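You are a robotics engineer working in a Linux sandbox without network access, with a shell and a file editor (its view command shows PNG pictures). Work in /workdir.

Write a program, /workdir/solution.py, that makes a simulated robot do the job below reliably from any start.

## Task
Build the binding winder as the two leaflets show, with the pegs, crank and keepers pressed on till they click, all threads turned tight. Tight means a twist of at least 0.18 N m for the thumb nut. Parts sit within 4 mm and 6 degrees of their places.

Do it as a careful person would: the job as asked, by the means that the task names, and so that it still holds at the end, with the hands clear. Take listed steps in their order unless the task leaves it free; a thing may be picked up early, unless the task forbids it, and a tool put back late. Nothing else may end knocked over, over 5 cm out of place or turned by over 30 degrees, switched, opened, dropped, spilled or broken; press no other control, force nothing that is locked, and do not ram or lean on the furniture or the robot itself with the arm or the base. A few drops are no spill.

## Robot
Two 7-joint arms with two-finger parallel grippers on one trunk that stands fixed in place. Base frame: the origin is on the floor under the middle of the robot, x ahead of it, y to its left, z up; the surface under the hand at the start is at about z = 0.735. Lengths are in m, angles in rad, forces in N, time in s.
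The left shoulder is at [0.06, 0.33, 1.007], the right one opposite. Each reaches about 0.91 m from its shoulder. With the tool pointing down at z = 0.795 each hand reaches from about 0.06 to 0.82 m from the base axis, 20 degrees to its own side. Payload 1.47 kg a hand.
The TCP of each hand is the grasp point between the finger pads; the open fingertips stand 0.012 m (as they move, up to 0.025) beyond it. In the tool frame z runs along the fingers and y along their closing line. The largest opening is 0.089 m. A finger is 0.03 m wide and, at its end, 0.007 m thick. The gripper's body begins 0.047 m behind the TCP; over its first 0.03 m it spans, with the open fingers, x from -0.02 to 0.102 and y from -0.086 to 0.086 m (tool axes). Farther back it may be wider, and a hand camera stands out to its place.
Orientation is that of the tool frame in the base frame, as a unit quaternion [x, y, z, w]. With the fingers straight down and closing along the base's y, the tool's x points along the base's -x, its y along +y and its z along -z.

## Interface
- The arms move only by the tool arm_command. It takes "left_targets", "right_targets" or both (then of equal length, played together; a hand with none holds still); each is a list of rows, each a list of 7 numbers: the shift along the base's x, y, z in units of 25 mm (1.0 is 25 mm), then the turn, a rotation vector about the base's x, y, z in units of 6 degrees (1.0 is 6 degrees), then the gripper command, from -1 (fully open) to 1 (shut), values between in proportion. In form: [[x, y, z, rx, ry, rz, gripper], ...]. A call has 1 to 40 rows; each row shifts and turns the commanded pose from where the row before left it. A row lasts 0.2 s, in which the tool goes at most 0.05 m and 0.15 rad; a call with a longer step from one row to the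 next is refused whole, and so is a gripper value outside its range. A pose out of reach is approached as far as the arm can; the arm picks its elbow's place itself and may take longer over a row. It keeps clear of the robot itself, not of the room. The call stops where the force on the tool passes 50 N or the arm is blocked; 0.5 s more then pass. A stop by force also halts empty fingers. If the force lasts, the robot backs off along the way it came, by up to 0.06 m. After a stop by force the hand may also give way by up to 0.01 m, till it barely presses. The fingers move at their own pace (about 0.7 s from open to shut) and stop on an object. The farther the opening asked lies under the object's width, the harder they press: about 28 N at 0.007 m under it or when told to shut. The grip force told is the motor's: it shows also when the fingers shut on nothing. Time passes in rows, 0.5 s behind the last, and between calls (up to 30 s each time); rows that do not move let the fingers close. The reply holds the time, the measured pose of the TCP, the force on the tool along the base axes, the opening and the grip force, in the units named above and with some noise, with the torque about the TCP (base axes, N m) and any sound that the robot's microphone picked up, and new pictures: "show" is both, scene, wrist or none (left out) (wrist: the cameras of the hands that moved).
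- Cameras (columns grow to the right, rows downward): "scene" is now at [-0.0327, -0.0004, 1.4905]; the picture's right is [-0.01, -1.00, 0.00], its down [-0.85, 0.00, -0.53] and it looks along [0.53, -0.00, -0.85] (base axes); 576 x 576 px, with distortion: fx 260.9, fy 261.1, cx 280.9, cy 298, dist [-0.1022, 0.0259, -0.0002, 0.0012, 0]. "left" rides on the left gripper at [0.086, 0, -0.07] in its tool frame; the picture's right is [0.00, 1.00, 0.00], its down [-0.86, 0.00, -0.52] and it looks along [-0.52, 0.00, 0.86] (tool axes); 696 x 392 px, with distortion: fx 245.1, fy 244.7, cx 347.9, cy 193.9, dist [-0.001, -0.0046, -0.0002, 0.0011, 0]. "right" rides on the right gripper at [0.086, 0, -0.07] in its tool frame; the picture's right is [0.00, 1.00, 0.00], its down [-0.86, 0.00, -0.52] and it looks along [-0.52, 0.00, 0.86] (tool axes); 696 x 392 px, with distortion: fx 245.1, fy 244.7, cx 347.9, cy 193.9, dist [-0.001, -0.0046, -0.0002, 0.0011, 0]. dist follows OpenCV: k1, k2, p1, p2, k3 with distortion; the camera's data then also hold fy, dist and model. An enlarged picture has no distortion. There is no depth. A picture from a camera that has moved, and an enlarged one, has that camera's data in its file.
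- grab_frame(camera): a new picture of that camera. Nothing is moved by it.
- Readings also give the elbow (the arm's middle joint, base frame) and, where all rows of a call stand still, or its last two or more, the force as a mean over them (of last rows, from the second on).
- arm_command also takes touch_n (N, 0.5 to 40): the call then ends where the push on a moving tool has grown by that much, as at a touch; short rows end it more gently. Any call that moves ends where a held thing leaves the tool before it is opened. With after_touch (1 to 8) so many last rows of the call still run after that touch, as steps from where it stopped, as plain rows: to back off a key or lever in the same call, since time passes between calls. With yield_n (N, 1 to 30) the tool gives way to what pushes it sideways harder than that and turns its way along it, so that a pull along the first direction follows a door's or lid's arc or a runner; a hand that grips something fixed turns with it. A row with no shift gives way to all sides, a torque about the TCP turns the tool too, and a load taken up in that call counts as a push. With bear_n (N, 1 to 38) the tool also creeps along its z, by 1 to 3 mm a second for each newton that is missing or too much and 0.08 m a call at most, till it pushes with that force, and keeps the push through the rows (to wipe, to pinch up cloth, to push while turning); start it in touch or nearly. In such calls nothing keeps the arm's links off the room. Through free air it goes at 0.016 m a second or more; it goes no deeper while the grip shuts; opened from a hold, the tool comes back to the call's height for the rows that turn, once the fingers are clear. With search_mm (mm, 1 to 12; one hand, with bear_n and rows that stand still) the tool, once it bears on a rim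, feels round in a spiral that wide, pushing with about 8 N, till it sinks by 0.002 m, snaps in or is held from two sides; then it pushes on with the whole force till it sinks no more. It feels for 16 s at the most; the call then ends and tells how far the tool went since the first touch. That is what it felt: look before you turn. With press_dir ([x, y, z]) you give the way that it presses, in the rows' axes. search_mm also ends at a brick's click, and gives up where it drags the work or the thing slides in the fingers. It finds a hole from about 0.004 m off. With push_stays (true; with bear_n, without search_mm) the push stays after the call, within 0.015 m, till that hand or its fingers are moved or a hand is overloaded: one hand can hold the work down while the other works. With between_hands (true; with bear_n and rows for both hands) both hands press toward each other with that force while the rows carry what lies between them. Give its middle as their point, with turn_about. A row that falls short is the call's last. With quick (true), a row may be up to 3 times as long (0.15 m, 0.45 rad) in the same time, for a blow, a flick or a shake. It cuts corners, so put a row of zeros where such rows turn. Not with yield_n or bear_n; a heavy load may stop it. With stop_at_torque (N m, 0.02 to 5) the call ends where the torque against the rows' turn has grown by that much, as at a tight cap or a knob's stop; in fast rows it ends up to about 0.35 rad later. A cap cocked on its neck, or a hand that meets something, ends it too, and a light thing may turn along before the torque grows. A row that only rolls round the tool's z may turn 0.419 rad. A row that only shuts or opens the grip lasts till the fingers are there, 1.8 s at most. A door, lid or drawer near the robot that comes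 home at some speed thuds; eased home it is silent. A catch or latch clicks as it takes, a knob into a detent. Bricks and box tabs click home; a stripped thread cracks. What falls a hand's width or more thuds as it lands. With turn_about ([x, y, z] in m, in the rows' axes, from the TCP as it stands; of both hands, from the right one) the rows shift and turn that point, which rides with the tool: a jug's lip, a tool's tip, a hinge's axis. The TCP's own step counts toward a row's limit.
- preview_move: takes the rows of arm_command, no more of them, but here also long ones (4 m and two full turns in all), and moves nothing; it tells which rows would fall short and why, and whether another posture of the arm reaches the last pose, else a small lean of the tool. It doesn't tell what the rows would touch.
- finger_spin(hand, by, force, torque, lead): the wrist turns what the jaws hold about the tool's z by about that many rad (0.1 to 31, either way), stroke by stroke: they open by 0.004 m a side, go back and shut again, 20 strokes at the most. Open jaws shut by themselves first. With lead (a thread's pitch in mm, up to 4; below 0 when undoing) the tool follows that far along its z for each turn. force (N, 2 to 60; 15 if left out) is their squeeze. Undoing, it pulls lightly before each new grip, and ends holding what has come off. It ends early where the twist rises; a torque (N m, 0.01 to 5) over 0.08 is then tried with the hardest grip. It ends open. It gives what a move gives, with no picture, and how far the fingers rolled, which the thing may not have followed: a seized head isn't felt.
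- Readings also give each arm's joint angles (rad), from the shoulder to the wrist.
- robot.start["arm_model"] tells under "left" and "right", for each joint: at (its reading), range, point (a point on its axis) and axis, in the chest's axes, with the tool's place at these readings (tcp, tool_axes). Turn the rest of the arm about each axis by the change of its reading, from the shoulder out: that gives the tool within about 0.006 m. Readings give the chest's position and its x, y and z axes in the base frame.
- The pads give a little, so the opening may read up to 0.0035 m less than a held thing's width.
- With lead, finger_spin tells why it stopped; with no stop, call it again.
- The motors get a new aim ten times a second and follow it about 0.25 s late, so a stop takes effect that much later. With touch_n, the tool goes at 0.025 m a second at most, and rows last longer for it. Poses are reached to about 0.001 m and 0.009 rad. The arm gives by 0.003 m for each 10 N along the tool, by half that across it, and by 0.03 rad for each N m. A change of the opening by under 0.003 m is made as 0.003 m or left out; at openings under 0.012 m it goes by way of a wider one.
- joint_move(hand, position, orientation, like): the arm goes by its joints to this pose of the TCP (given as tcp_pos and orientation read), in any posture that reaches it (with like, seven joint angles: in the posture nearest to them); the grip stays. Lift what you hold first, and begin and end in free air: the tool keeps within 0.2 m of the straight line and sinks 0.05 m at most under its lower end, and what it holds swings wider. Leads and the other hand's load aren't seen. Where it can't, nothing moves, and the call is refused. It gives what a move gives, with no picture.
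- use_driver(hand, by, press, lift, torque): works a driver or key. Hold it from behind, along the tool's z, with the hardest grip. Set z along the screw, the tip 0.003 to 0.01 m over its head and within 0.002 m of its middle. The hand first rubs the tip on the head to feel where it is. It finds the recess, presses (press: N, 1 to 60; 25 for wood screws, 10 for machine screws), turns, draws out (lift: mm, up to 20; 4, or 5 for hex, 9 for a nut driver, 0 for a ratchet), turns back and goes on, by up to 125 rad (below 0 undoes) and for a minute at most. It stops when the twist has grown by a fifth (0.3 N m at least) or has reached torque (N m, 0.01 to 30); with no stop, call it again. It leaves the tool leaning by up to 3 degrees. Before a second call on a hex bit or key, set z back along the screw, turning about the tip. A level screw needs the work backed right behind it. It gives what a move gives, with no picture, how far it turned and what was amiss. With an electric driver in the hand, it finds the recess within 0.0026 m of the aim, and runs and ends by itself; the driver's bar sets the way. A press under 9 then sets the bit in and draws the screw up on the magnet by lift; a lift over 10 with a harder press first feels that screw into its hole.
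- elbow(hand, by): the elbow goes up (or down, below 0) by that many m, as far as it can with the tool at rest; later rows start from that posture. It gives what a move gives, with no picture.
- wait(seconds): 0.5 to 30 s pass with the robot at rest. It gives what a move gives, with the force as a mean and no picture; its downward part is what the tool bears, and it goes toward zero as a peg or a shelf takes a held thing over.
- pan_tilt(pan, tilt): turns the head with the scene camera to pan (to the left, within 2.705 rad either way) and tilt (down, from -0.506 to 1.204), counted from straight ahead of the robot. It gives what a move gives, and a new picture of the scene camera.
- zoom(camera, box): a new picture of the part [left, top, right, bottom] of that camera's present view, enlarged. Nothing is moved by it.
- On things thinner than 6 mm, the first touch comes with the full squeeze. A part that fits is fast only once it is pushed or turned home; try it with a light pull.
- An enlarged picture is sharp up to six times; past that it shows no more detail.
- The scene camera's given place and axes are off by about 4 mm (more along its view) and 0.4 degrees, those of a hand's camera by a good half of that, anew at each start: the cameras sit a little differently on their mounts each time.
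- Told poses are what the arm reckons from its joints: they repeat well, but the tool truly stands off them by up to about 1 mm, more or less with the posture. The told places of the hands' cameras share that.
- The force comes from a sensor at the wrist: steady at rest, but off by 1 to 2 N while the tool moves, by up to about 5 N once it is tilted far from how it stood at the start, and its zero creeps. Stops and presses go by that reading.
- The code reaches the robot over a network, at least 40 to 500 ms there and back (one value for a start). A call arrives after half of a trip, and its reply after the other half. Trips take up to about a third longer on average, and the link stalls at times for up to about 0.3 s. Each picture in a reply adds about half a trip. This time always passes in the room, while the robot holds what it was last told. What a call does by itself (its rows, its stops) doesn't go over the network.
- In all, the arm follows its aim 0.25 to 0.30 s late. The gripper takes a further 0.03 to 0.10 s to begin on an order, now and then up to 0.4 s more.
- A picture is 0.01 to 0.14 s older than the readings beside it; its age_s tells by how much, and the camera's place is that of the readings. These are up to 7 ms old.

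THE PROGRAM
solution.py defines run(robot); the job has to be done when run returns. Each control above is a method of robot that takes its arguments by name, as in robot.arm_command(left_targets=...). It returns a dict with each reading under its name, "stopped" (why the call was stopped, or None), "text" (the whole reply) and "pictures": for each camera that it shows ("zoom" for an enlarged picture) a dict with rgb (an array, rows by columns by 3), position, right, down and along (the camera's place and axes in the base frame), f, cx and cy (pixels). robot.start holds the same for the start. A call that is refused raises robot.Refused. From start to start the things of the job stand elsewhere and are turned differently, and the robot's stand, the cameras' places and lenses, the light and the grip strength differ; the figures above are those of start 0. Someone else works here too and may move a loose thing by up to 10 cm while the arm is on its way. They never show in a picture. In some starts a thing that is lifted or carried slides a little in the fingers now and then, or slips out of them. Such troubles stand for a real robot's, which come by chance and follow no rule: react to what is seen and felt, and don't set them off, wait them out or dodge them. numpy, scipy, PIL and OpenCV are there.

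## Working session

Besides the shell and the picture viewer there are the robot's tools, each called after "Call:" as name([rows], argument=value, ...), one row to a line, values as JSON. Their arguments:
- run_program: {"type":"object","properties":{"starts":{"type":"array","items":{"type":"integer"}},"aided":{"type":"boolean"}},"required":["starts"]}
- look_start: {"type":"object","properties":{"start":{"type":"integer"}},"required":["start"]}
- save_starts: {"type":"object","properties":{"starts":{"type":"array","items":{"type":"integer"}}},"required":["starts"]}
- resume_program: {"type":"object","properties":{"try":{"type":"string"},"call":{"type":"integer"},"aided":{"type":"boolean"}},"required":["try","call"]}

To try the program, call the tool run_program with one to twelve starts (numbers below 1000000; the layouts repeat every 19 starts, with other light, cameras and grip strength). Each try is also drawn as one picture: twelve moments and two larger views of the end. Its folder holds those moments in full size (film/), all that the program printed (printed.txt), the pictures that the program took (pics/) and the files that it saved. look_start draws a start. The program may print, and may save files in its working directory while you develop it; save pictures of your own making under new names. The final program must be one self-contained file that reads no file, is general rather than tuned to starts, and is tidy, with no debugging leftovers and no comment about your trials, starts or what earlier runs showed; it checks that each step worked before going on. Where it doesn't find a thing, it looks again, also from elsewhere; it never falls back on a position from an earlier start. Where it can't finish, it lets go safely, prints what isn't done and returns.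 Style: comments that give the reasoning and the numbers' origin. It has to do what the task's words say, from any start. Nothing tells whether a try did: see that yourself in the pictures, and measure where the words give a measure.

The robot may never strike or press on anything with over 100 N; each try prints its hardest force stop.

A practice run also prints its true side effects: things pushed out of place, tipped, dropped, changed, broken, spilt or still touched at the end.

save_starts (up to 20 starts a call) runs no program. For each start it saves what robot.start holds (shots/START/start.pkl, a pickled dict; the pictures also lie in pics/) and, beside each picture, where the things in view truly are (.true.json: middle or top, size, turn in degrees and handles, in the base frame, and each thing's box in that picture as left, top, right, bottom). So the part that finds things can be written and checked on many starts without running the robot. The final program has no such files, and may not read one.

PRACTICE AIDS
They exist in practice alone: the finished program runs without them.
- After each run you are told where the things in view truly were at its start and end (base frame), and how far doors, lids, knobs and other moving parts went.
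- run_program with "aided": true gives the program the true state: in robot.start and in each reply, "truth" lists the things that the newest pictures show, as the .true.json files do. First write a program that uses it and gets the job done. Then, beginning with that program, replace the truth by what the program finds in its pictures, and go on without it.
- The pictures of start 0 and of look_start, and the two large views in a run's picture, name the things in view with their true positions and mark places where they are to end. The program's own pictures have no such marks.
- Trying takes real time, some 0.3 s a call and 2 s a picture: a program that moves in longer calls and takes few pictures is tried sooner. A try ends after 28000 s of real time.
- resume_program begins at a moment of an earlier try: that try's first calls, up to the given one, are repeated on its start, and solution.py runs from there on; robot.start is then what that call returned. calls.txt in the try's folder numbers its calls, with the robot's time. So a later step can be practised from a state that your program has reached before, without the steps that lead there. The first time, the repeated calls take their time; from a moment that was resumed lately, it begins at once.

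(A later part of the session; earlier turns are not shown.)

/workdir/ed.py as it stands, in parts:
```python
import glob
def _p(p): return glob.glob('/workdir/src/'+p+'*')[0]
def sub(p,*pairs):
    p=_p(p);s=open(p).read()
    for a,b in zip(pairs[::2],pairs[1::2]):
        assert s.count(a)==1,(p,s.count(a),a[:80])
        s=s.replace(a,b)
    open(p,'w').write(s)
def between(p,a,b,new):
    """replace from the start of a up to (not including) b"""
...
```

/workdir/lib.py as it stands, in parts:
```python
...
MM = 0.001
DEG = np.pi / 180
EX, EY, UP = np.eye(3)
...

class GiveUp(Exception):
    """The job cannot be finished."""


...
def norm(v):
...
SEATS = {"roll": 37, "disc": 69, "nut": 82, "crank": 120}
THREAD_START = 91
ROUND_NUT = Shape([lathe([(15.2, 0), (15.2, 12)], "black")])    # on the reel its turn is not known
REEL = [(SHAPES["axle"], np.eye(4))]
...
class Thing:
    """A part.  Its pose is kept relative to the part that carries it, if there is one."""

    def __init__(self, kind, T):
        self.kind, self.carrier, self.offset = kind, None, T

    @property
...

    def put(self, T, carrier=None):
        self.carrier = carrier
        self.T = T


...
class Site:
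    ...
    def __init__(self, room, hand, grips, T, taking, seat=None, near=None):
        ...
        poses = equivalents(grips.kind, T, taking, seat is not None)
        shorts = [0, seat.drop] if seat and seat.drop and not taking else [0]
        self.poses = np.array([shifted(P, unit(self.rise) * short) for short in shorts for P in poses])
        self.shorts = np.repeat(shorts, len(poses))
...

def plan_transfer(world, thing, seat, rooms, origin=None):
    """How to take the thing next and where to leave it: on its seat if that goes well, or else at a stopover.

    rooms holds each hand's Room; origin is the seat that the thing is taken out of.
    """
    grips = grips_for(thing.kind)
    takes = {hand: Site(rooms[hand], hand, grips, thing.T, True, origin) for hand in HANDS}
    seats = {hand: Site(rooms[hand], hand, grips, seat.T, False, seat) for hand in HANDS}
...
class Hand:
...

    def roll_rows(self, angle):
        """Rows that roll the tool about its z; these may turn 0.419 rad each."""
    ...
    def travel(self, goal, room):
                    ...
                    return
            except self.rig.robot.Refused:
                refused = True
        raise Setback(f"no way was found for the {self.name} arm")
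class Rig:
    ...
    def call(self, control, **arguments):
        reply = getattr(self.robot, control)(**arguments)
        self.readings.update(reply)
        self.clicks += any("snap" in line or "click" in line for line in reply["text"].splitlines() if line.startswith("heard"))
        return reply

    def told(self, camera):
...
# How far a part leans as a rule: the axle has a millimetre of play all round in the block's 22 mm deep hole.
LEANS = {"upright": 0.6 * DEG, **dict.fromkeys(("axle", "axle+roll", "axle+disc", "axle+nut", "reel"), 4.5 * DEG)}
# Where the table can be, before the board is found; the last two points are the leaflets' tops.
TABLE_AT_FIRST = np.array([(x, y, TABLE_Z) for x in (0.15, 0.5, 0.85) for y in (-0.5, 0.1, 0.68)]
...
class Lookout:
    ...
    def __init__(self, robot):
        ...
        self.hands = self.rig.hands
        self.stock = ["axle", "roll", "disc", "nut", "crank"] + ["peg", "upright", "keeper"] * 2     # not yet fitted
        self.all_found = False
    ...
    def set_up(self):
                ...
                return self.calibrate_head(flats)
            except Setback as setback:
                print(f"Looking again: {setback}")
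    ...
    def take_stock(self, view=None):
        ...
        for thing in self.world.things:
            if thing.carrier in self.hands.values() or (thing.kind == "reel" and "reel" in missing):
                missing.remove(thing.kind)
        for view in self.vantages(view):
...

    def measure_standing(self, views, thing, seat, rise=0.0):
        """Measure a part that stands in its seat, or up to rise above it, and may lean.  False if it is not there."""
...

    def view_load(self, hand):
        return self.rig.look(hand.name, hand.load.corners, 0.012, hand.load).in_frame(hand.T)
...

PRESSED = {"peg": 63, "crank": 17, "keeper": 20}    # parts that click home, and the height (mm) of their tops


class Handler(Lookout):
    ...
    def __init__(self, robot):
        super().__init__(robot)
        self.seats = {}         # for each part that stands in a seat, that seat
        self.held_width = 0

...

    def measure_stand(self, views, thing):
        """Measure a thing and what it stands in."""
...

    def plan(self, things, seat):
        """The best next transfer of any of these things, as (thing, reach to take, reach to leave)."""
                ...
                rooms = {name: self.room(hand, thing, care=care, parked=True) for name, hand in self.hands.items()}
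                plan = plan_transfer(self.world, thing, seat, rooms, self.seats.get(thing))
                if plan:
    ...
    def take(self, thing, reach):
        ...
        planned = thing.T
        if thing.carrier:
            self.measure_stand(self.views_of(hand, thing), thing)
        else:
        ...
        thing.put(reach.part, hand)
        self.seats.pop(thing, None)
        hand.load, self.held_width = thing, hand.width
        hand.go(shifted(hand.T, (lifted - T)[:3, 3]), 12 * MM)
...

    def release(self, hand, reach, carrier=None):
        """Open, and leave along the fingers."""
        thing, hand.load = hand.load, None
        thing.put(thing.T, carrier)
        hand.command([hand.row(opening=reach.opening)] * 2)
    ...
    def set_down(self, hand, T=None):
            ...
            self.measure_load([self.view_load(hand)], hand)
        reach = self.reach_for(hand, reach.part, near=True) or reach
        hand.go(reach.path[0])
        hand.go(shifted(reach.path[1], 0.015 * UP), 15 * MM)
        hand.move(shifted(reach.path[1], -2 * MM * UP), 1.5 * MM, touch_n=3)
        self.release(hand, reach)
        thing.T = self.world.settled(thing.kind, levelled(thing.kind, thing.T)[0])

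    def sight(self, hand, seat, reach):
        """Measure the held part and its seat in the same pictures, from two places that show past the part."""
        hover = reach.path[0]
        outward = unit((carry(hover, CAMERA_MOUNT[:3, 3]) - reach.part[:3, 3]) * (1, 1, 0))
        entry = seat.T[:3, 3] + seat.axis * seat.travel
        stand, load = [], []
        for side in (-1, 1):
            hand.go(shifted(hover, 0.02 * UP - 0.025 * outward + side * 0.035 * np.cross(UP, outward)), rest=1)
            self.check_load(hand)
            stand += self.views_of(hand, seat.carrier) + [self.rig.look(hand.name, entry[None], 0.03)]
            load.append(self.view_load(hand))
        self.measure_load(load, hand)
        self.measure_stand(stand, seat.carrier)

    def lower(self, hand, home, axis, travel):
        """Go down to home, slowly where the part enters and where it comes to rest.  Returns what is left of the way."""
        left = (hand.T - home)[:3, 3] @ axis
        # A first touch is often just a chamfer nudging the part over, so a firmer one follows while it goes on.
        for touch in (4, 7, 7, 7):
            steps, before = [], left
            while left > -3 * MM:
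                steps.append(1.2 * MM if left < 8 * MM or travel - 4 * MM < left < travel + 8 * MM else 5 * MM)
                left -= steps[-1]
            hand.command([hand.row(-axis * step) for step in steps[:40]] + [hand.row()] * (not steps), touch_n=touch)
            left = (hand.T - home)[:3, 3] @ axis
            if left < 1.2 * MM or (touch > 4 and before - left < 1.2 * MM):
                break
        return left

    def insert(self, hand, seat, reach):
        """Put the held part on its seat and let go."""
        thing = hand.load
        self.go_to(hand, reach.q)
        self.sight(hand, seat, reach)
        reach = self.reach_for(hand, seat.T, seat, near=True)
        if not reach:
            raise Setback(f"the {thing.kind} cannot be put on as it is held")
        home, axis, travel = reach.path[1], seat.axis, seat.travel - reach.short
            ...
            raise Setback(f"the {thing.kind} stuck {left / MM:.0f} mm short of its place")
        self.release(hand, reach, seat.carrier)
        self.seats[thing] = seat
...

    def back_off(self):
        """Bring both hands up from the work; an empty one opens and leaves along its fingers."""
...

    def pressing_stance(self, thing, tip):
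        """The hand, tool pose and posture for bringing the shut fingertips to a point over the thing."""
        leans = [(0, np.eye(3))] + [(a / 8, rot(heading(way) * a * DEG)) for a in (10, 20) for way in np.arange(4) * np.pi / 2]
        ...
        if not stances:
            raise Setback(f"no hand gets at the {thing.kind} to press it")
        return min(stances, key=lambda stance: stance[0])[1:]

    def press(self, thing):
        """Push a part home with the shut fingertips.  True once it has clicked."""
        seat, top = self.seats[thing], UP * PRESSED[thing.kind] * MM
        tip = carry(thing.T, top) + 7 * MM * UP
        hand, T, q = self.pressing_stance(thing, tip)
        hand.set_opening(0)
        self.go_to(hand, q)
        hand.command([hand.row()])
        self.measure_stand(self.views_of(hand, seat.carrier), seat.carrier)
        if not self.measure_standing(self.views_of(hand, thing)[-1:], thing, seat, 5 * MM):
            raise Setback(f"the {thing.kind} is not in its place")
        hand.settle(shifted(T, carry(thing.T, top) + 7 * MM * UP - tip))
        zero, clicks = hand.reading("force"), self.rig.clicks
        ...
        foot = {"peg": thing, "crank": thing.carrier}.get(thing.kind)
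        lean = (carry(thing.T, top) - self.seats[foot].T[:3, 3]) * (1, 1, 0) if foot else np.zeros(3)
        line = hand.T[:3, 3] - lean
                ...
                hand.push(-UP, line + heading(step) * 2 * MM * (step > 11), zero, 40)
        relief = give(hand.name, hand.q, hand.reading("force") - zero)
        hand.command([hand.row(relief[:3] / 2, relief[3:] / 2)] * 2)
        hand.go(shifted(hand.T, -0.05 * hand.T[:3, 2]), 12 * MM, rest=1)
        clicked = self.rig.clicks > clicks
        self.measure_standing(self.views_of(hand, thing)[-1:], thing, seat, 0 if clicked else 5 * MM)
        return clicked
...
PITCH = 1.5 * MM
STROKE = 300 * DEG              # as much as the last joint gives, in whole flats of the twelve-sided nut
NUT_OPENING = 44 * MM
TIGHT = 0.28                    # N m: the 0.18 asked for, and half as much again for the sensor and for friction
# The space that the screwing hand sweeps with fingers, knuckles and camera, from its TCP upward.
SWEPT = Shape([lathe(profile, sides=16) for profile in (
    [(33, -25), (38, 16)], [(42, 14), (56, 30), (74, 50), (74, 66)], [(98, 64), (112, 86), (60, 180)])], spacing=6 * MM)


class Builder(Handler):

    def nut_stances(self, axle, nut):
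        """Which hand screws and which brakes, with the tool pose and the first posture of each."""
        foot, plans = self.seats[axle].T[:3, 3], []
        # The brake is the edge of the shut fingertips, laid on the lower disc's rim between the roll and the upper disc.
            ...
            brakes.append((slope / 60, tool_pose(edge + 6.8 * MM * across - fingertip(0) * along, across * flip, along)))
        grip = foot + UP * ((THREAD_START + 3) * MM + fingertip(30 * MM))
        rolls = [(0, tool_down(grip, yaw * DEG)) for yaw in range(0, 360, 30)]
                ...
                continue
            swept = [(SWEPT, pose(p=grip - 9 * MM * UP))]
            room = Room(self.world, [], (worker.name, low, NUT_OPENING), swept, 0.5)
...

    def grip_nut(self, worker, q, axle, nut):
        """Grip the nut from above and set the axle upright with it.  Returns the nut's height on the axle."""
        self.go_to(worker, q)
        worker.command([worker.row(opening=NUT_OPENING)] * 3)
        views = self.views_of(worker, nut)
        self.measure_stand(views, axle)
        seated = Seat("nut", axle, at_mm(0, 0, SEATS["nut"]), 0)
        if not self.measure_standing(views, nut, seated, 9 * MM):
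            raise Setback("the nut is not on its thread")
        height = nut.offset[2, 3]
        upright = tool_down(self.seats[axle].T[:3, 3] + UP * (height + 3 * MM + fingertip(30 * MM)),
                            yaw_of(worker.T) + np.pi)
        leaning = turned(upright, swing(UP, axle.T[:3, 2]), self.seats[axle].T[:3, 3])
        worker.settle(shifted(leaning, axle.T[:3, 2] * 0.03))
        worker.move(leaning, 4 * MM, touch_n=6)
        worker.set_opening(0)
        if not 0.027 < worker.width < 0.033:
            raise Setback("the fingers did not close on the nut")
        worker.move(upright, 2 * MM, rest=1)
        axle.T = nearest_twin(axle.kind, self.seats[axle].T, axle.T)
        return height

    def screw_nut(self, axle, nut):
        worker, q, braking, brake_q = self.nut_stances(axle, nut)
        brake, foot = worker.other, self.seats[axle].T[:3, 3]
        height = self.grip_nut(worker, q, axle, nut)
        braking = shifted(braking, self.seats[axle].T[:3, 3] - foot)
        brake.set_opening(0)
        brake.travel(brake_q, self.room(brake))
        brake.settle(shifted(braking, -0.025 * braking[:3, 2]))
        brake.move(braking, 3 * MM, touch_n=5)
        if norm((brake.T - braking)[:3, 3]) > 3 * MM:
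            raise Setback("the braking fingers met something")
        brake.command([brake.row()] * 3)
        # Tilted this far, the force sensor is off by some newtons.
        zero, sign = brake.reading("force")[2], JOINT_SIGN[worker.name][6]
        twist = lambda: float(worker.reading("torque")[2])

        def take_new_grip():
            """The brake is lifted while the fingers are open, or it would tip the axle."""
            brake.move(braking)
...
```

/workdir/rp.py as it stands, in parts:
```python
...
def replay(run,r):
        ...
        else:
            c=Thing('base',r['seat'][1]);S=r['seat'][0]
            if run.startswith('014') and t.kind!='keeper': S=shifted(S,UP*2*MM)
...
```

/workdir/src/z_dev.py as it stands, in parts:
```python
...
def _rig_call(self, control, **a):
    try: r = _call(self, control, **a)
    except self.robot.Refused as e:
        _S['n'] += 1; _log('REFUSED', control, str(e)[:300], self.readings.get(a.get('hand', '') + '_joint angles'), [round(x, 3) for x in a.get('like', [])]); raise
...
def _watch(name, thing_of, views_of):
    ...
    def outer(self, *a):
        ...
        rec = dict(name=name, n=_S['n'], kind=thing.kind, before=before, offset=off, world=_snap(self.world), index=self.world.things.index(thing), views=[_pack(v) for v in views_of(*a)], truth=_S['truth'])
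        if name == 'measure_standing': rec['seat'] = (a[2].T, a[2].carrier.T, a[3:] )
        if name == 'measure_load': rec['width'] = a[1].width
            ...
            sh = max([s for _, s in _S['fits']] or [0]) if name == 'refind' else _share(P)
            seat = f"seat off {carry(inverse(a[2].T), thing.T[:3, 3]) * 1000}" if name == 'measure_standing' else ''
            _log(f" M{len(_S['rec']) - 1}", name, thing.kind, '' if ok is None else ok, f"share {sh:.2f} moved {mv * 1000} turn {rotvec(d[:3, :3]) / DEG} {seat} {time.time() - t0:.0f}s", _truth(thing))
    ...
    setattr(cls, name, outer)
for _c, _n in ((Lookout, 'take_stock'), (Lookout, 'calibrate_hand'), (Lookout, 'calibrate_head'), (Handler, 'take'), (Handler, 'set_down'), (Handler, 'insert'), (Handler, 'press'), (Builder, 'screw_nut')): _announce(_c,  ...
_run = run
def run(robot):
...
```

```bash
cd /workdir; python3 - <<'E'
from ed import *
sub('a_head','''class GiveUp(Exception):''','''class Refusal(Setback):
    """The robot would not carry out a call."""


class GiveUp(Exception):''')
sub('f_world','''    """A part.  Its pose is kept relative to the part that carries it, if there is one."""

    def __init__(self, kind, T):
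        self.kind, self.carrier, self.offset = kind, None, T
''','''    """A part.  Its pose is kept relative to its carrier, if it has one: a hand, or the part on which it has its seat."""

    def __init__(self, kind, T):
        self.kind, self.carrier, self.seat, self.offset = kind, None, None, T
''','''    def put(self, T, carrier=None):
        self.carrier = carrier
        self.T = T
''','''    def put(self, T, hand=None, seat=None):
        self.carrier, self.seat = seat.carrier if seat else hand, seat
        self.T = T
''')
sub('h_grips','''        shorts = [0, seat.drop] if seat and seat.drop and not taking else [0]
''','''        # A part that has slid up between the fingers may no longer reach the board before they do.
        drop = 0 if taking else seat.drop if seat else 4 * MM * grips.proven
        shorts = [0, drop] if drop else [0]
''','''def plan_transfer(world, thing, seat, rooms, origin=None):
    """How to take the thing next and where to leave it: on its seat if that goes well, or else at a stopover.

    rooms holds each hand's Room; origin is the seat that the thing is taken out of.
    """''','''def plan_transfer(world, thing, seat, rooms):
    """How to take the thing next and where to leave it: on its seat if that goes well, or else at a stopover.

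    rooms holds each hand's Room.
    """''','thing.T, True, origin)','thing.T, True, thing.seat)')
sub('i_rig','''            except self.rig.robot.Refused:
''','''            except Refusal:
''','''        reply = getattr(self.robot, control)(**arguments)
''','''        try:
            reply = getattr(self.robot, control)(**arguments)
        except self.robot.Refused as reason:
            raise Refusal(f"{control} was refused: {reason}") from None
''','''    def roll_rows(self, angle):''','''    def let_up(self, T, zero):
        """Go from a push to a nearby pose.  Rows count from the arm's aim, which lies off by what it has yielded."""
        self.move(nudged(T, give(self.name, self.q, self.reading("force") - zero), T[:3, 3]), 8 * MM)

    def roll_rows(self, angle):''')
sub('j_eyes','''LEANS = {"upright": 0.6 * DEG, **dict.fromkeys(("axle", "axle+roll", "axle+disc", "axle+nut", "reel"), 4.5 * DEG)}
''','''AXLE_LEAN, UPRIGHT_LEAN, OTHER_LEAN = 4.5 * DEG, 0.6 * DEG, 1.5 * DEG
''','''["peg", "upright", "keeper"] * 2     # not yet fitted''','''["peg", "upright", "keeper"] * 2''',
'''            if thing.carrier in self.hands.values() or (thing.kind == "reel" and "reel" in missing):
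''','''            if thing.carrier:
''')
between('j_eyes','    def measure_standing','    def view_load','''    def measure_standing(self, views, thing, rise=0.0):
        """Measure a part that stands in its seat, or up to rise above it, and may lean.  False if it is not there."""
        shape, seat, others = thing.shape, thing.seat, self.world.pieces(thing)
        # What sits on the axle tips with it, about the axle's foot.
        root = seat.carrier.seat if seat.carrier.kind.startswith("axle") else seat
        lean = AXLE_LEAN if root.carrier.kind == "block" else UPRIGHT_LEAN if thing.kind == "upright" else OTHER_LEAN
        keyed, foot = thing.kind in ("upright", "keeper"), root.T[:3, 3]

        def turned_like(T, other):
            T = nearest_twin(thing.kind, T, other)
            return T if keyed else T @ spin(yaw_of(inverse(T) @ other))

        placed = turned_like(seat.T, thing.T)
        upright = placed if root is seat else turned_like(root.T @ seat.offset, thing.T)
        play = 0.5 * MM + rise * np.abs(seat.axis @ upright[:3, :3]) + OTHER_LEAN * norm(seat.T[:3, 3] - foot) * (EX + EY)

        def knowledge(T):
            return near_pose(shape, turned_like(upright, T), play, (lean, lean, DEG if keyed else 0.3),
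                             upright[:3, :3], carry(inverse(upright), foot))(T)

        starts = [thing.T] + [shifted(placed, seat.axis * rise * share) for share in ((0, 0.5, 1) if rise else (0,))]
        if lean == AXLE_LEAN:
            starts += [turned(upright, rot(heading(way * DEG) * lean), foot) for way in range(0, 360, 45)]
        T, share = best_fit(fit(views, shape, start, knowledge, 3 * MM, others) for start in starts)
        if thing.kind in ("crank", "reel"):
            spun = [(T if share > GOOD_SHARE else placed) @ spin(a * DEG) for a in range(0, 360, 15)]
            T, share = best_fit(fit(views, shape, start, knowledge, 3 * MM, others) for start in spun)
        if share > GOOD_SHARE:
            thing.T = T
        return share > GOOD_SHARE

    def measure_stand(self, views, thing, rise=0.0):
        """Measure a thing and what it stands in."""
        if thing.carrier is None:
            return self.measure_flat(views, thing)
        # What is under the thing may be hidden.  If it has been moved instead, the thing will not be found either.
        with contextlib.suppress(Setback):
            self.measure_stand(views, thing.carrier)
        if not self.measure_standing(views, thing, rise):
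            raise Setback(f"the {thing.kind} is not in its place")

    def view_of(self, hand, thing):
        return self.rig.look(hand.name, thing.corners, 0.012)

    def views_of(self, hand, thing):
        """One view of the thing, and one of each thing under it."""
        return ([] if thing.carrier is None else self.views_of(hand, thing.carrier)) + [self.view_of(hand, thing)]

    def inspect(self, thing, rise=0.0):
        """Measure a seated thing from above, with either hand and from either side.  False if it is not there."""
        top = np.r_[thing.middle[:2], thing.corners[:, 2].max()]
        for yaw, hand in itertools.product((0, np.pi), sorted(self.hands.values(), key=lambda h: norm(SHOULDER[h.name] - top))):
            if not hand.load:
                hand.set_opening(FULL_OPENING)
                if self.hover(hand, [top + UP * z for z in (0.08, 0.12)], [yaw + turn for turn in (-1, -0.5, 0, 0.5, 1)]):
                    with contextlib.suppress(Setback):
                        self.measure_stand(self.views_of(hand, thing), thing, rise)
                        return True
        return False

''')
between('k_hands','    def measure_stand(','    def plan(','')
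sub('k_hands','''        self.seats = {}         # for each part that stands in a seat, that seat
''','',', rooms, self.seats.get(thing))',', rooms)','''        self.seats.pop(thing, None)
''','','''    def release(self, hand, reach, carrier=None):''','''    def release(self, hand, reach):''','thing.put(thing.T, carrier)','thing.put(thing.T, seat=reach.seat)',
'''        reach = self.reach_for(hand, reach.part, near=True) or reach
''','''        reach = self.reach_for(hand, shifted(reach.part, -reach.short * UP), near=True) or reach
''','''shifted(reach.path[1], -2 * MM * UP), 1.5''','''shifted(reach.path[1], -(2 * MM + reach.short) * UP), 1.5''')
between('k_hands','        self.release(hand, reach, seat.carrier)','    def back_off','''        self.release(hand, reach)
        return self.measure_standing([self.view_of(hand, thing)], thing, SLACK.get(thing.kind, 0))

    def advance(self, seat, new_grip):
        """Do the next thing toward getting a part onto the seat.  Returns the part once it is seen to be there."""
        thing = next((thing for thing in self.world.things if thing.seat is seat), None)
        if thing:
            if self.inspect(thing, SLACK.get(thing.kind, 0)):
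                return thing
            thing.put(thing.T)
            raise Setback(f"the {thing.kind} did not stay in its place")
        hand = next((hand for hand in self.hands.values() if hand.load), None)
        if hand is None:
            things = [thing for thing in self.world.all(seat.kind) if thing.carrier is None or thing.kind == "reel"]
            if not things:
                raise Setback(f"no {seat.kind} is to be seen")
            thing, take, leave = self.plan(things, seat)
            hand = self.hands[take.hand]
            if not self.take(thing, take):
                return None
            if not leave.seat:
                return self.set_down(hand, leave.part)
        elif new_grip:
            return self.set_down(hand)
        thing, reach = hand.load, self.reach_for(hand, seat.T, seat)
        if not reach:
            return self.set_down(hand)
        return thing if self.insert(hand, seat, reach) else None

    def bring(self, seat):
        """Get a part of the seat's kind onto the seat, by way of stopovers if need be."""
        setbacks = 0
        for _ in range(20):
            try:
                # A grip that has failed twice is given up for a new one.
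                thing = self.advance(seat, new_grip=setbacks % 3 == 2)
                if thing:
                    return thing
            except Setback as setback:
                print(f"Trying again: {setback}")
                setbacks += 1
                if setbacks > 8:
                    break
                self.recover()
        raise GiveUp(f"the {seat.kind} could not be put in its place")

''')
sub('k_hands','''        """Put the held part on its seat and let go."""''','''        """Put the held part on its seat and let go.  True if the hand then sees it there."""''',
'''PRESSED = {"peg": 63, "crank": 17, "keeper": 20}    # parts that click home, and the height (mm) of their tops
''','''PRESSED = {"peg": 63, "crank": 17, "keeper": 20}    # parts that click home, and the height (mm) of their tops
SLACK = dict.fromkeys(PRESSED, 5 * MM)              # how far they stand out until then
''','def pressing_stance(self, thing, tip):','def pressing_stance(self, tip):','to a point over the thing.','to a point from above.',
'''f"no hand gets at the {thing.kind} to press it"''','''"no hand gets at the part to press it"''')
between('k_hands','    def press(self','        hand.settle(shifted(T, carry','''    def press(self, thing):
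        """Push a part home with the shut fingertips.  True once it has clicked."""
        top = UP * PRESSED[thing.kind] * MM
        tip = carry(thing.T, top) + 7 * MM * UP
        hand, T, q = self.pressing_stance(tip)
        hand.set_opening(0)
        self.go_to(hand, q)
        hand.command([hand.row()])
        self.measure_stand(self.views_of(hand, thing), thing, SLACK[thing.kind])
''')
sub('k_hands','self.seats[foot].T','foot.seat.T','''        relief = give(hand.name, hand.q, hand.reading("force") - zero)
        hand.command([hand.row(relief[:3] / 2, relief[3:] / 2)] * 2)
''','''        hand.let_up(shifted(hand.T, MM * UP), zero)
''','''self.measure_standing(self.views_of(hand, thing)[-1:], thing, seat, 0 if clicked else 5 * MM)''','''self.measure_standing([self.view_of(hand, thing)], thing, SLACK[thing.kind])''')
between('l_job','PITCH = ','# The space that','''STROKE = 300 * DEG              # as much as the last joint gives, in whole flats of the twelve-sided nut
SINK = 1.25 * MM                # what the nut goes down in a stroke; the thread's pitch is 1.5 mm
NUT_OPENING = 44 * MM
NUT_GRIP = 87 * MM              # the fingertips' height on the axle; from there the pads cover all of the nut's way
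TIGHT = 0.28                    # N m: the 0.18 asked for, and half as much again for the sensor and for friction
''')
sub('l_job','''class Builder(Handler):
''','''class Screwing:
    """Two hands at the reel: the worker holds the nut from above, the brake hovers 4 mm over the lower disc."""

    def __init__(self, worker, braking):
        self.worker, self.brake, self.braking = worker, worker.other, braking
        self.middle, self.zero = worker.T[:3, 3], self.brake.reading("force")

    def twist(self):
        return float(self.worker.reading("torque")[2])

    def brake_on(self, force):
        for _ in range(9):
            if self.brake.push(-UP, self.braking[:3, 3], self.zero, force + 1) > force - 1:
                return
        raise Setback("the braking fingers do not find the disc")

    def brake_off(self):
        self.brake.let_up(self.braking, self.zero)

    def new_grip(self):
        """The brake is lifted first, or it would tip the axle.  The barely open fingers keep the nut in their middle."""
        self.brake_off()
        worker = self.worker
        back = (JOINT_SIGN[worker.name][6] * worker.q[6] + 2.7) // (30 * DEG) * 30 * DEG
        worker.command([worker.row(opening=38 * MM)] * 2 + [worker.row(self.middle - worker.T[:3, 3])]
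                       + worker.roll_rows(-back - 1e-3) + [worker.row(), worker.row(opening=0)])
        if not 0.027 < worker.width < 0.033:
            raise Setback("the fingers have lost the nut")

    def stroke(self):
        """Turn the nut on; True if it met resistance.  It runs at 0.025 N m, and a brake of 6 N holds about 0.15."""
        worker, slack = self.worker, self.twist()
        self.brake_on(6)
        stopped = worker.command([worker.row(-UP * SINK)] + worker.roll_rows(STROKE) + [worker.row()],
                                 stop_at_torque=0.1)["stopped"]
        return bool(stopped) or self.twist() - slack > 0.08

    def tighten(self):
        """Turn in small steps until the twist is enough.  The axle slips under the brake at 0.023 N m for each newton."""
        worker, slack = self.worker, self.twist()
        for force in (15, 22):
            self.brake_on(force)
            for _ in range(7):
                worker.command(worker.roll_rows(0.1) + [worker.row()] * 2)
                if self.twist() - slack > TIGHT:
                    return True
            if self.twist() - slack < 0.1:
                break
        return False

    def run(self):
        # From the thread's start to the seat it is a little over seven strokes.
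        for _ in range(14):
            resisted = self.stroke()
            self.new_grip()
            if resisted:
                if self.tighten():
                    return self.brake_off()
                self.new_grip()
        raise Setback("the nut does not come tight")


class Builder(Handler):
''','self.seats[axle].T[:3, 3], []','axle.seat.T[:3, 3], []','''((THREAD_START + 3) * MM + fingertip(30 * MM))''','''(NUT_GRIP + fingertip(30 * MM))''',
'pose(p=grip - 9 * MM * UP)','pose(p=grip - 2 * MM * UP)')
between('l_job','    def grip_nut',None,'''    def grip_nut(self, worker, q, axle, nut):
        """Grip the nut from above and set the axle upright with it."""
        self.go_to(worker, q)
        worker.command([worker.row(opening=NUT_OPENING)] * 2)
        self.measure_stand(self.views_of(worker, nut), nut, (THREAD_START - SEATS["nut"]) * MM)
        foot = axle.seat.T[:3, 3]
        upright = tool_down(foot + UP * (NUT_GRIP + fingertip(30 * MM)), yaw_of(worker.T) + np.pi)
        leaning = turned(upright, swing(UP, nut.middle - foot), foot)
        worker.settle(shifted(leaning, -0.035 * leaning[:3, 2]))
        worker.move(leaning, 4 * MM, touch_n=6)
        worker.set_opening(0)
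        if not 0.027 < worker.width < 0.033 or norm((worker.T - leaning)[:3, 3]) > 4 * MM:
            raise Setback("the fingers did not close on the nut")
        worker.move(upright, 2 * MM, rest=1)
        axle.T = nearest_twin(axle.kind, axle.seat.T, axle.T)

    def screw_nut(self, axle, nut):
        worker, q, braking, brake_q = self.nut_stances(axle, nut)
        brake, planned = worker.other, axle.seat.T[:3, 3]
        self.grip_nut(worker, q, axle, nut)
        braking = shifted(braking, axle.seat.T[:3, 3] - planned)
        brake.set_opening(0)
        brake.travel(brake_q, self.room(brake))
        brake.settle(shifted(braking, -0.025 * braking[:3, 2]))
        brake.move(braking, 3 * MM, rest=2, touch_n=5)
        if norm((brake.T - braking)[:3, 3]) > 3 * MM:
            raise Setback("the braking fingers met something")
        Screwing(worker, braking).run()
        worker.command([worker.row(opening=NUT_OPENING)] * 2)
        worker.go(shifted(worker.T, 0.08 * UP))
        brake.go(shifted(braking, -0.06 * braking[:3, 2]))
        nut.offset = nearest_twin("nut", nut.seat.offset, nut.offset)
        self.measure_stand(self.views_of(worker, nut), nut, 3 * MM)

    # -----------------------------------------------------------------------------------------
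    # The job
    # -----------------------------------------------------------------------------------------

    def persist(self, step, *arguments):
        for _ in range(4):
            try:
                return step(*arguments)
            except Setback as setback:
                print(f"Trying again: {setback}")
                reason = setback
                self.recover()
        raise GiveUp(reason)

    def click_home(self, seat):
        """Put a part on its seat and press it until it clicks.  One that has come off meanwhile is put on anew."""
        clicks = self.rig.clicks
        for _ in range(5):
            thing = self.bring(seat)
            try:
                if self.rig.clicks > clicks or self.press(thing):
                    return thing
            except Setback as setback:
                print(f"Trying again: {setback}")
                self.recover()
        raise GiveUp(f"the {seat.kind} does not click")

    @property
    def axle(self):
        return next(thing for thing in self.world.things if thing.kind.startswith("axle"))

    def axle_seat(self, kind, height, drop):
        return Seat(kind, self.axle, at_mm(0, 0, height), AXLE_LENGTH - height, drop)

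    def base_seat(self, kind, offset, travel, drop=0):
        return Seat(kind, self.world.all("base")[0], offset, travel, drop)

    def merge(self, thing):
        """From here on the thing is a part of the reel."""
        axle, kind = self.axle, "reel" if thing.kind == "crank" else "axle+" + thing.kind
        axle.T = axle.T @ spin(yaw_of(thing.offset))
        self.stock = [other for other in self.stock if other not in (axle.kind, thing.kind)] + [kind]
        axle.kind = kind
        self.world.things.remove(thing)

    def stand_axle(self):
        self.bring(Seat("axle", self.world.all("block")[0], at_mm(0, 0, 4), 22))

    def slide_on(self, kind, drop):
        self.merge(self.bring(self.axle_seat(kind, SEATS[kind], drop)))

    def start_nut(self):
        nut = self.bring(self.axle_seat("nut", THREAD_START, 3))
        nut.seat = self.axle_seat("nut", SEATS["nut"], 0)

    def tighten_nut(self):
        nut = self.world.all("nut")[0]
        self.persist(self.screw_nut, self.axle, nut)
        self.merge(nut)

    def fit_crank(self):
        self.merge(self.click_home(self.axle_seat("crank", SEATS["crank"], 6)))

    # Holes and mortises are 16 mm deep in the 22 mm base.
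    def fit_peg(self, x):
        self.click_home(self.base_seat("peg", at_mm(x, -52, 6), 16, 6))

    def fit_upright(self, x):
        self.bring(self.base_seat("upright", at_mm(x, 25, 6), 16, 3))

    def lay_reel(self):
        """The reel lies on the floors of the forks, its hubs between them and its crank hanging down on the right."""
        self.bring(self.base_seat("reel", pose(np.c_[-UP, EY, EX], np.array([-60, 25, 82]) * MM), 32))

    def fit_keeper(self, number):
        self.click_home(Seat("keeper", self.world.all("upright")[number], at_mm(0, 0, 83), 9, 2))

    def put_down(self):
        """Lay down what a hand still holds, and take both hands away."""
        for hand in self.hands.values():
            for action in [self.set_down] * 2 * bool(hand.load) + [self.park] * 2:
                try:
                    if hand.load or action == self.park:
                        action(hand)
                except Setback:
                    with contextlib.suppress(Setback):
                        self.back_off()


# The steps in the leaflets' order.
JOB = [("find the parts", Builder.set_up),
       ("stand the axle in the rest block", Builder.stand_axle),
       ("slide the roll on", Builder.slide_on, "roll", 12),
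       ("slide the disc on", Builder.slide_on, "disc", 6),
       ("put the thumb nut on", Builder.start_nut),
       ("turn the thumb nut tight", Builder.tighten_nut),
       ("press the crank on", Builder.fit_crank),
       ("press the left peg in", Builder.fit_peg, -22),
       ("press the right peg in", Builder.fit_peg, 22),
       ("set the left upright in", Builder.fit_upright, -45),
       ("set the right upright in", Builder.fit_upright, 45),
       ("lay the reel into the forks", Builder.lay_reel),
       ("press the first keeper on", Builder.fit_keeper, 0),
       ("press the second keeper on", Builder.fit_keeper, 1)]


def run(robot):
    builder = Builder(robot)
    for number, (_, step, *arguments) in enumerate(JOB):
        try:
            step(builder, *arguments)
        except (GiveUp, Setback) as reason:
            print(f"Stopped, because {reason}. Not done: {', '.join(name for name, *_ in JOB[number:])}.")
            break
    else:
        print("The binding winder is built.")
    if builder.world:
        builder.put_down()
''')
sub('b_shapes','THREAD_START = 91\n','THREAD_START, AXLE_LENGTH = 91, 134\n')
sub('z_dev','''    except self.robot.Refused as e:''','''    except Refusal as e:''',
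'''rec['seat'] = (a[2].T, a[2].carrier.T, a[3:] )''','''rec['seat'] = (thing.seat.T, thing.seat.carrier.T, a[2:])''','carry(inverse(a[2].T), thing.T','carry(inverse(thing.seat.T), thing.T',
"(Lookout, 'take_stock'),","(Lookout, 'take_stock'), (Lookout, 'inspect'),")
between('z_dev','_run = run',None,'''import sys, types, zlib, base64
_M = sys.modules['ckmod'] = types.ModuleType('ckmod')
for _c in (Builder, Rig, Hand, World, Thing, Seat, Solid): _c.__module__ = 'ckmod'; setattr(_M, _c.__name__, _c)
def _checkpoint(k, step):
    def outer(b, *a):
        robot, lenses, readings = b.rig.robot, b.rig.lenses, b.rig.readings
        b.rig.robot = None; b.rig.lenses = {c: {**L, 'rgb': np.zeros(L['rgb'].shape, np.uint8)} for c, L in lenses.items()}
        b.rig.readings = {x: v for x, v in readings.items() if x not in ('pictures', 'truth')}
        pickle.dump((_S['n'], zlib.compress(pickle.dumps(b))), open(f'ck{k}.pkl', 'wb'))
        b.rig.robot, b.rig.lenses, b.rig.readings = robot, lenses, readings
        _log(f'STEP {k}', _NAMES[k], 'real', round(time.time() - _T0)); pickle.dump(_S['rec'], open('rec.pkl', 'wb'))
        return step(b, *a)
    return outer
_NAMES = [j[0] for j in JOB]
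JOB[:] = [(j[0], _checkpoint(k, j[1]), *j[2:]) for k, j in enumerate(JOB)]
_run = run
def run(robot):
    JOB[:] = [JOB[k] for k in STEPS]
    if STATE:
        _S['n'], blob = pickle.loads(base64.b64decode(STATE)); b = pickle.loads(zlib.decompress(blob)); b.rig.robot = robot
        b.rig.readings.update({x: v for x, v in robot.start.items() if x != 'pictures'})
        Builder.__init__ = lambda self, robot: self.__dict__.update(b.__dict__)
    try: _run(robot)
    except BaseException:
        _log(traceback.format_exc()); _print(traceback.format_exc()[-400:])
    finally:
        _log('END real', round(time.time() - _T0)); pickle.dump(_S['rec'], open('rec.pkl', 'wb'))
''')
E
cat > build.sh <<'E'
#!/bin/bash
# ./build.sh [all | final | steps "[0,7,8]" | resume RUN K ["[k,..]"]]
cd /workdir; cat src/[a-y]_*.py > lib.py
case "$1" in
  final) cp lib.py solution.py;;
  "") ;;
  all) (cat lib.py; echo "STEPS, STATE = range(14), None"; cat src/z_dev.py) > solution.py;;
  steps) (cat lib.py; echo "STEPS, STATE = $2, None"; cat src/z_dev.py) > solution.py;;
  resume) (cat lib.py; echo "STEPS, STATE = ${4:-range($3, 14)}, '$(base64 -w0 runs/$2/ck$3.pkl)'"; cat src/z_dev.py) > solution.py
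     python3 -c "import pickle;print('resume at call', pickle.load(open('runs/$2/ck$3.pkl','rb'))[0])";;
esac
python3 -m pyflakes lib.py 2>/dev/null; python3 -c "import lib"
E
python3 - <<'E'
s=open('/workdir/rp.py').read()
a=s.index("            c=Thing('base'");b=s.index("    except Setback")
s=s[:a]+'''            c=min((o for o in W.things if o is not t),key=lambda o:norm(o.T-r['seat'][1]));S=r['seat'][0]
            if c.kind.startswith('axle'): c.put(c.T,seat=Seat('axle',W.all('block')[0],at_mm(0,0,4),22))
            if run.startswith('014') and t.kind!='keeper': S=shifted(S,UP*2*MM)
            t.put(t.T,seat=Seat(t.kind,c,inverse(c.T)@S,0));ok=L.measure_standing(V,t,*r['seat'][2])
'''+s[b:]
open('/workdir/rp.py','w').write(s)
E
grep -n "seats\[\|\.seats\|LEANS\|PITCH" src/*.py; ./build.sh; export OMP_NUM_THREADS=1; ls runs | tail -12; (time python3 rp.py 018_start0 018_start3 | cut -c1-130) > o1.txt 2>&1 & (python3 rp.py 018_start1 014_start0 | cut -c1-130) > o2.txt 2>&1; wait; cat o1.txt o2.txt | grep -v "refind\|measure_load"
```

```text
012_start35
012_start37
013_start0
013_start3
014_start0
014_start3
015_start0
016_start0
017_start0
018_start0
018_start1
018_start3
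('measure_flat', 'block') 17 rms old [0.5  0.53 0.33] new [0.51 1.12 0.33] mean z 0.0
('measure_standing', 'axle') 4 rms old [0.53 0.74 0.57] new [0.52 0.74 0.57] mean z -0.2
('measure_standing', 'axle+disc') 5 rms old [0.52 0.95 0.61] new [0.51 0.95 0.7 ] mean z -0.7
('measure_standing', 'axle+nut') 1 rms old [0.64 1.05 1.12] new [0.62 1.   1.28] mean z -1.3
('measure_standing', 'axle+roll') 2 rms old [0.21 0.31 0.47] new [0.2  0.31 0.51] mean z -0.1
('measure_standing', 'disc') 2 rms old [0.53 0.45 0.24] new [0.55 0.45 0.2 ] mean z -0.2
('measure_standing', 'nut') 5 rms old [0.56 0.57 0.86] new [0.62 0.6  1.05] mean z -0.7
('measure_standing', 'roll') 2 rms old [0.53 0.15 0.61] new [0.58 0.24 0.47] mean z -0.5

real	2m11.746s
user	1m58.998s
sys	0m2.805s
014_start0 13 measure_standing peg True [-0.39 -1.2  -1.8 ] [0.46 0.32 2.65]
014_start0 40 measure_flat base False [ 27.1  -14.93   0.08] [ 27.1  -14.93   0.08]
014_start0 47 measure_flat base False [ 9.7  11.49  0.16] [ 9.7  11.49  0.16]
014_start0 52 measure_standing upright True [ 3.47  0.83 -5.2 ] [ 2.01  0.67 -2.42]
014_start0 57 measure_standing upright True [ 2.92  0.39 -4.47] [ 1.69  0.25 -1.85]
014_start0 66 measure_standing keeper True [0.67 0.84 0.05] [ 2.33  2.69 -3.45]
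('measure_flat', 'base') 11 rms old [0.48 0.54 0.38] new [0.45 0.58 0.29] mean z -0.1
('measure_flat', 'block') 9 rms old [0.31 1.37 0.54] new [0.5  0.79 0.68] mean z 0.4
('measure_standing', 'axle') 2 rms old [0.3  1.12 0.62] new [0.3  1.12 0.68] mean z -0.0
('measure_standing', 'axle+disc') 2 rms old [1.58 0.48 0.44] new [1.63 0.48 0.54] mean z -0.4
('measure_standing', 'axle+nut') 1 rms old [0.88 1.81 0.36] new [0.88 1.73 0.5 ] mean z -0.5
('measure_standing', 'axle+roll') 1 rms old [0.84 0.23 0.21] new [0.83 0.25 0.07] mean z 0.1
('measure_standing', 'disc') 1 rms old [0.16 0.17 0.07] new [0.22 0.09 0.23] mean z 0.2
('measure_standing', 'keeper') 6 rms old [0.63 0.84 0.97] new [1.08 1.53 1.58] mean z -1.1
('measure_standing', 'nut') 2 rms old [1.49 0.27 0.53] new [1.36 0.3  0.37] mean z -0.1
('measure_standing', 'peg') 6 rms old [0.52 0.91 2.01] new [0.64 0.88 1.83] mean z 1.6
('measure_standing', 'roll') 1 rms old [0.3  1.56 0.52] new [0.25 1.49 0.38] mean z -0.4
('measure_standing', 'upright') 5 rms old [1.44 1.22 2.81] new [0.81 0.37 0.93] mean z -0.7
```

```bash
cd /workdir; python3 - <<'E'
from ed import *
sub('l_job','''        self.measure_stand(self.views_of(worker, nut), nut, 3 * MM)
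''','''        self.measure_stand(self.views_of(worker, nut), nut, 3 * MM)
        if distance("nut", nut.T, nut.seat.T) > 4 * MM and (nut.middle - carry(nut.seat.T, nut.shape.centre))[2] > 3 * MM:
            raise Setback("the nut has stuck above its seat")
''')
sub('l_job','''distance("nut", nut.T, nut.seat.T) > 4 * MM and (nut.middle - carry(nut.seat.T, nut.shape.centre))[2] > 3 * MM''','''(nut.middle - carry(nut.seat.T, nut.shape.centre))[2] > 4 * MM''')
E
./build.sh all
```

```text
(no output)
```

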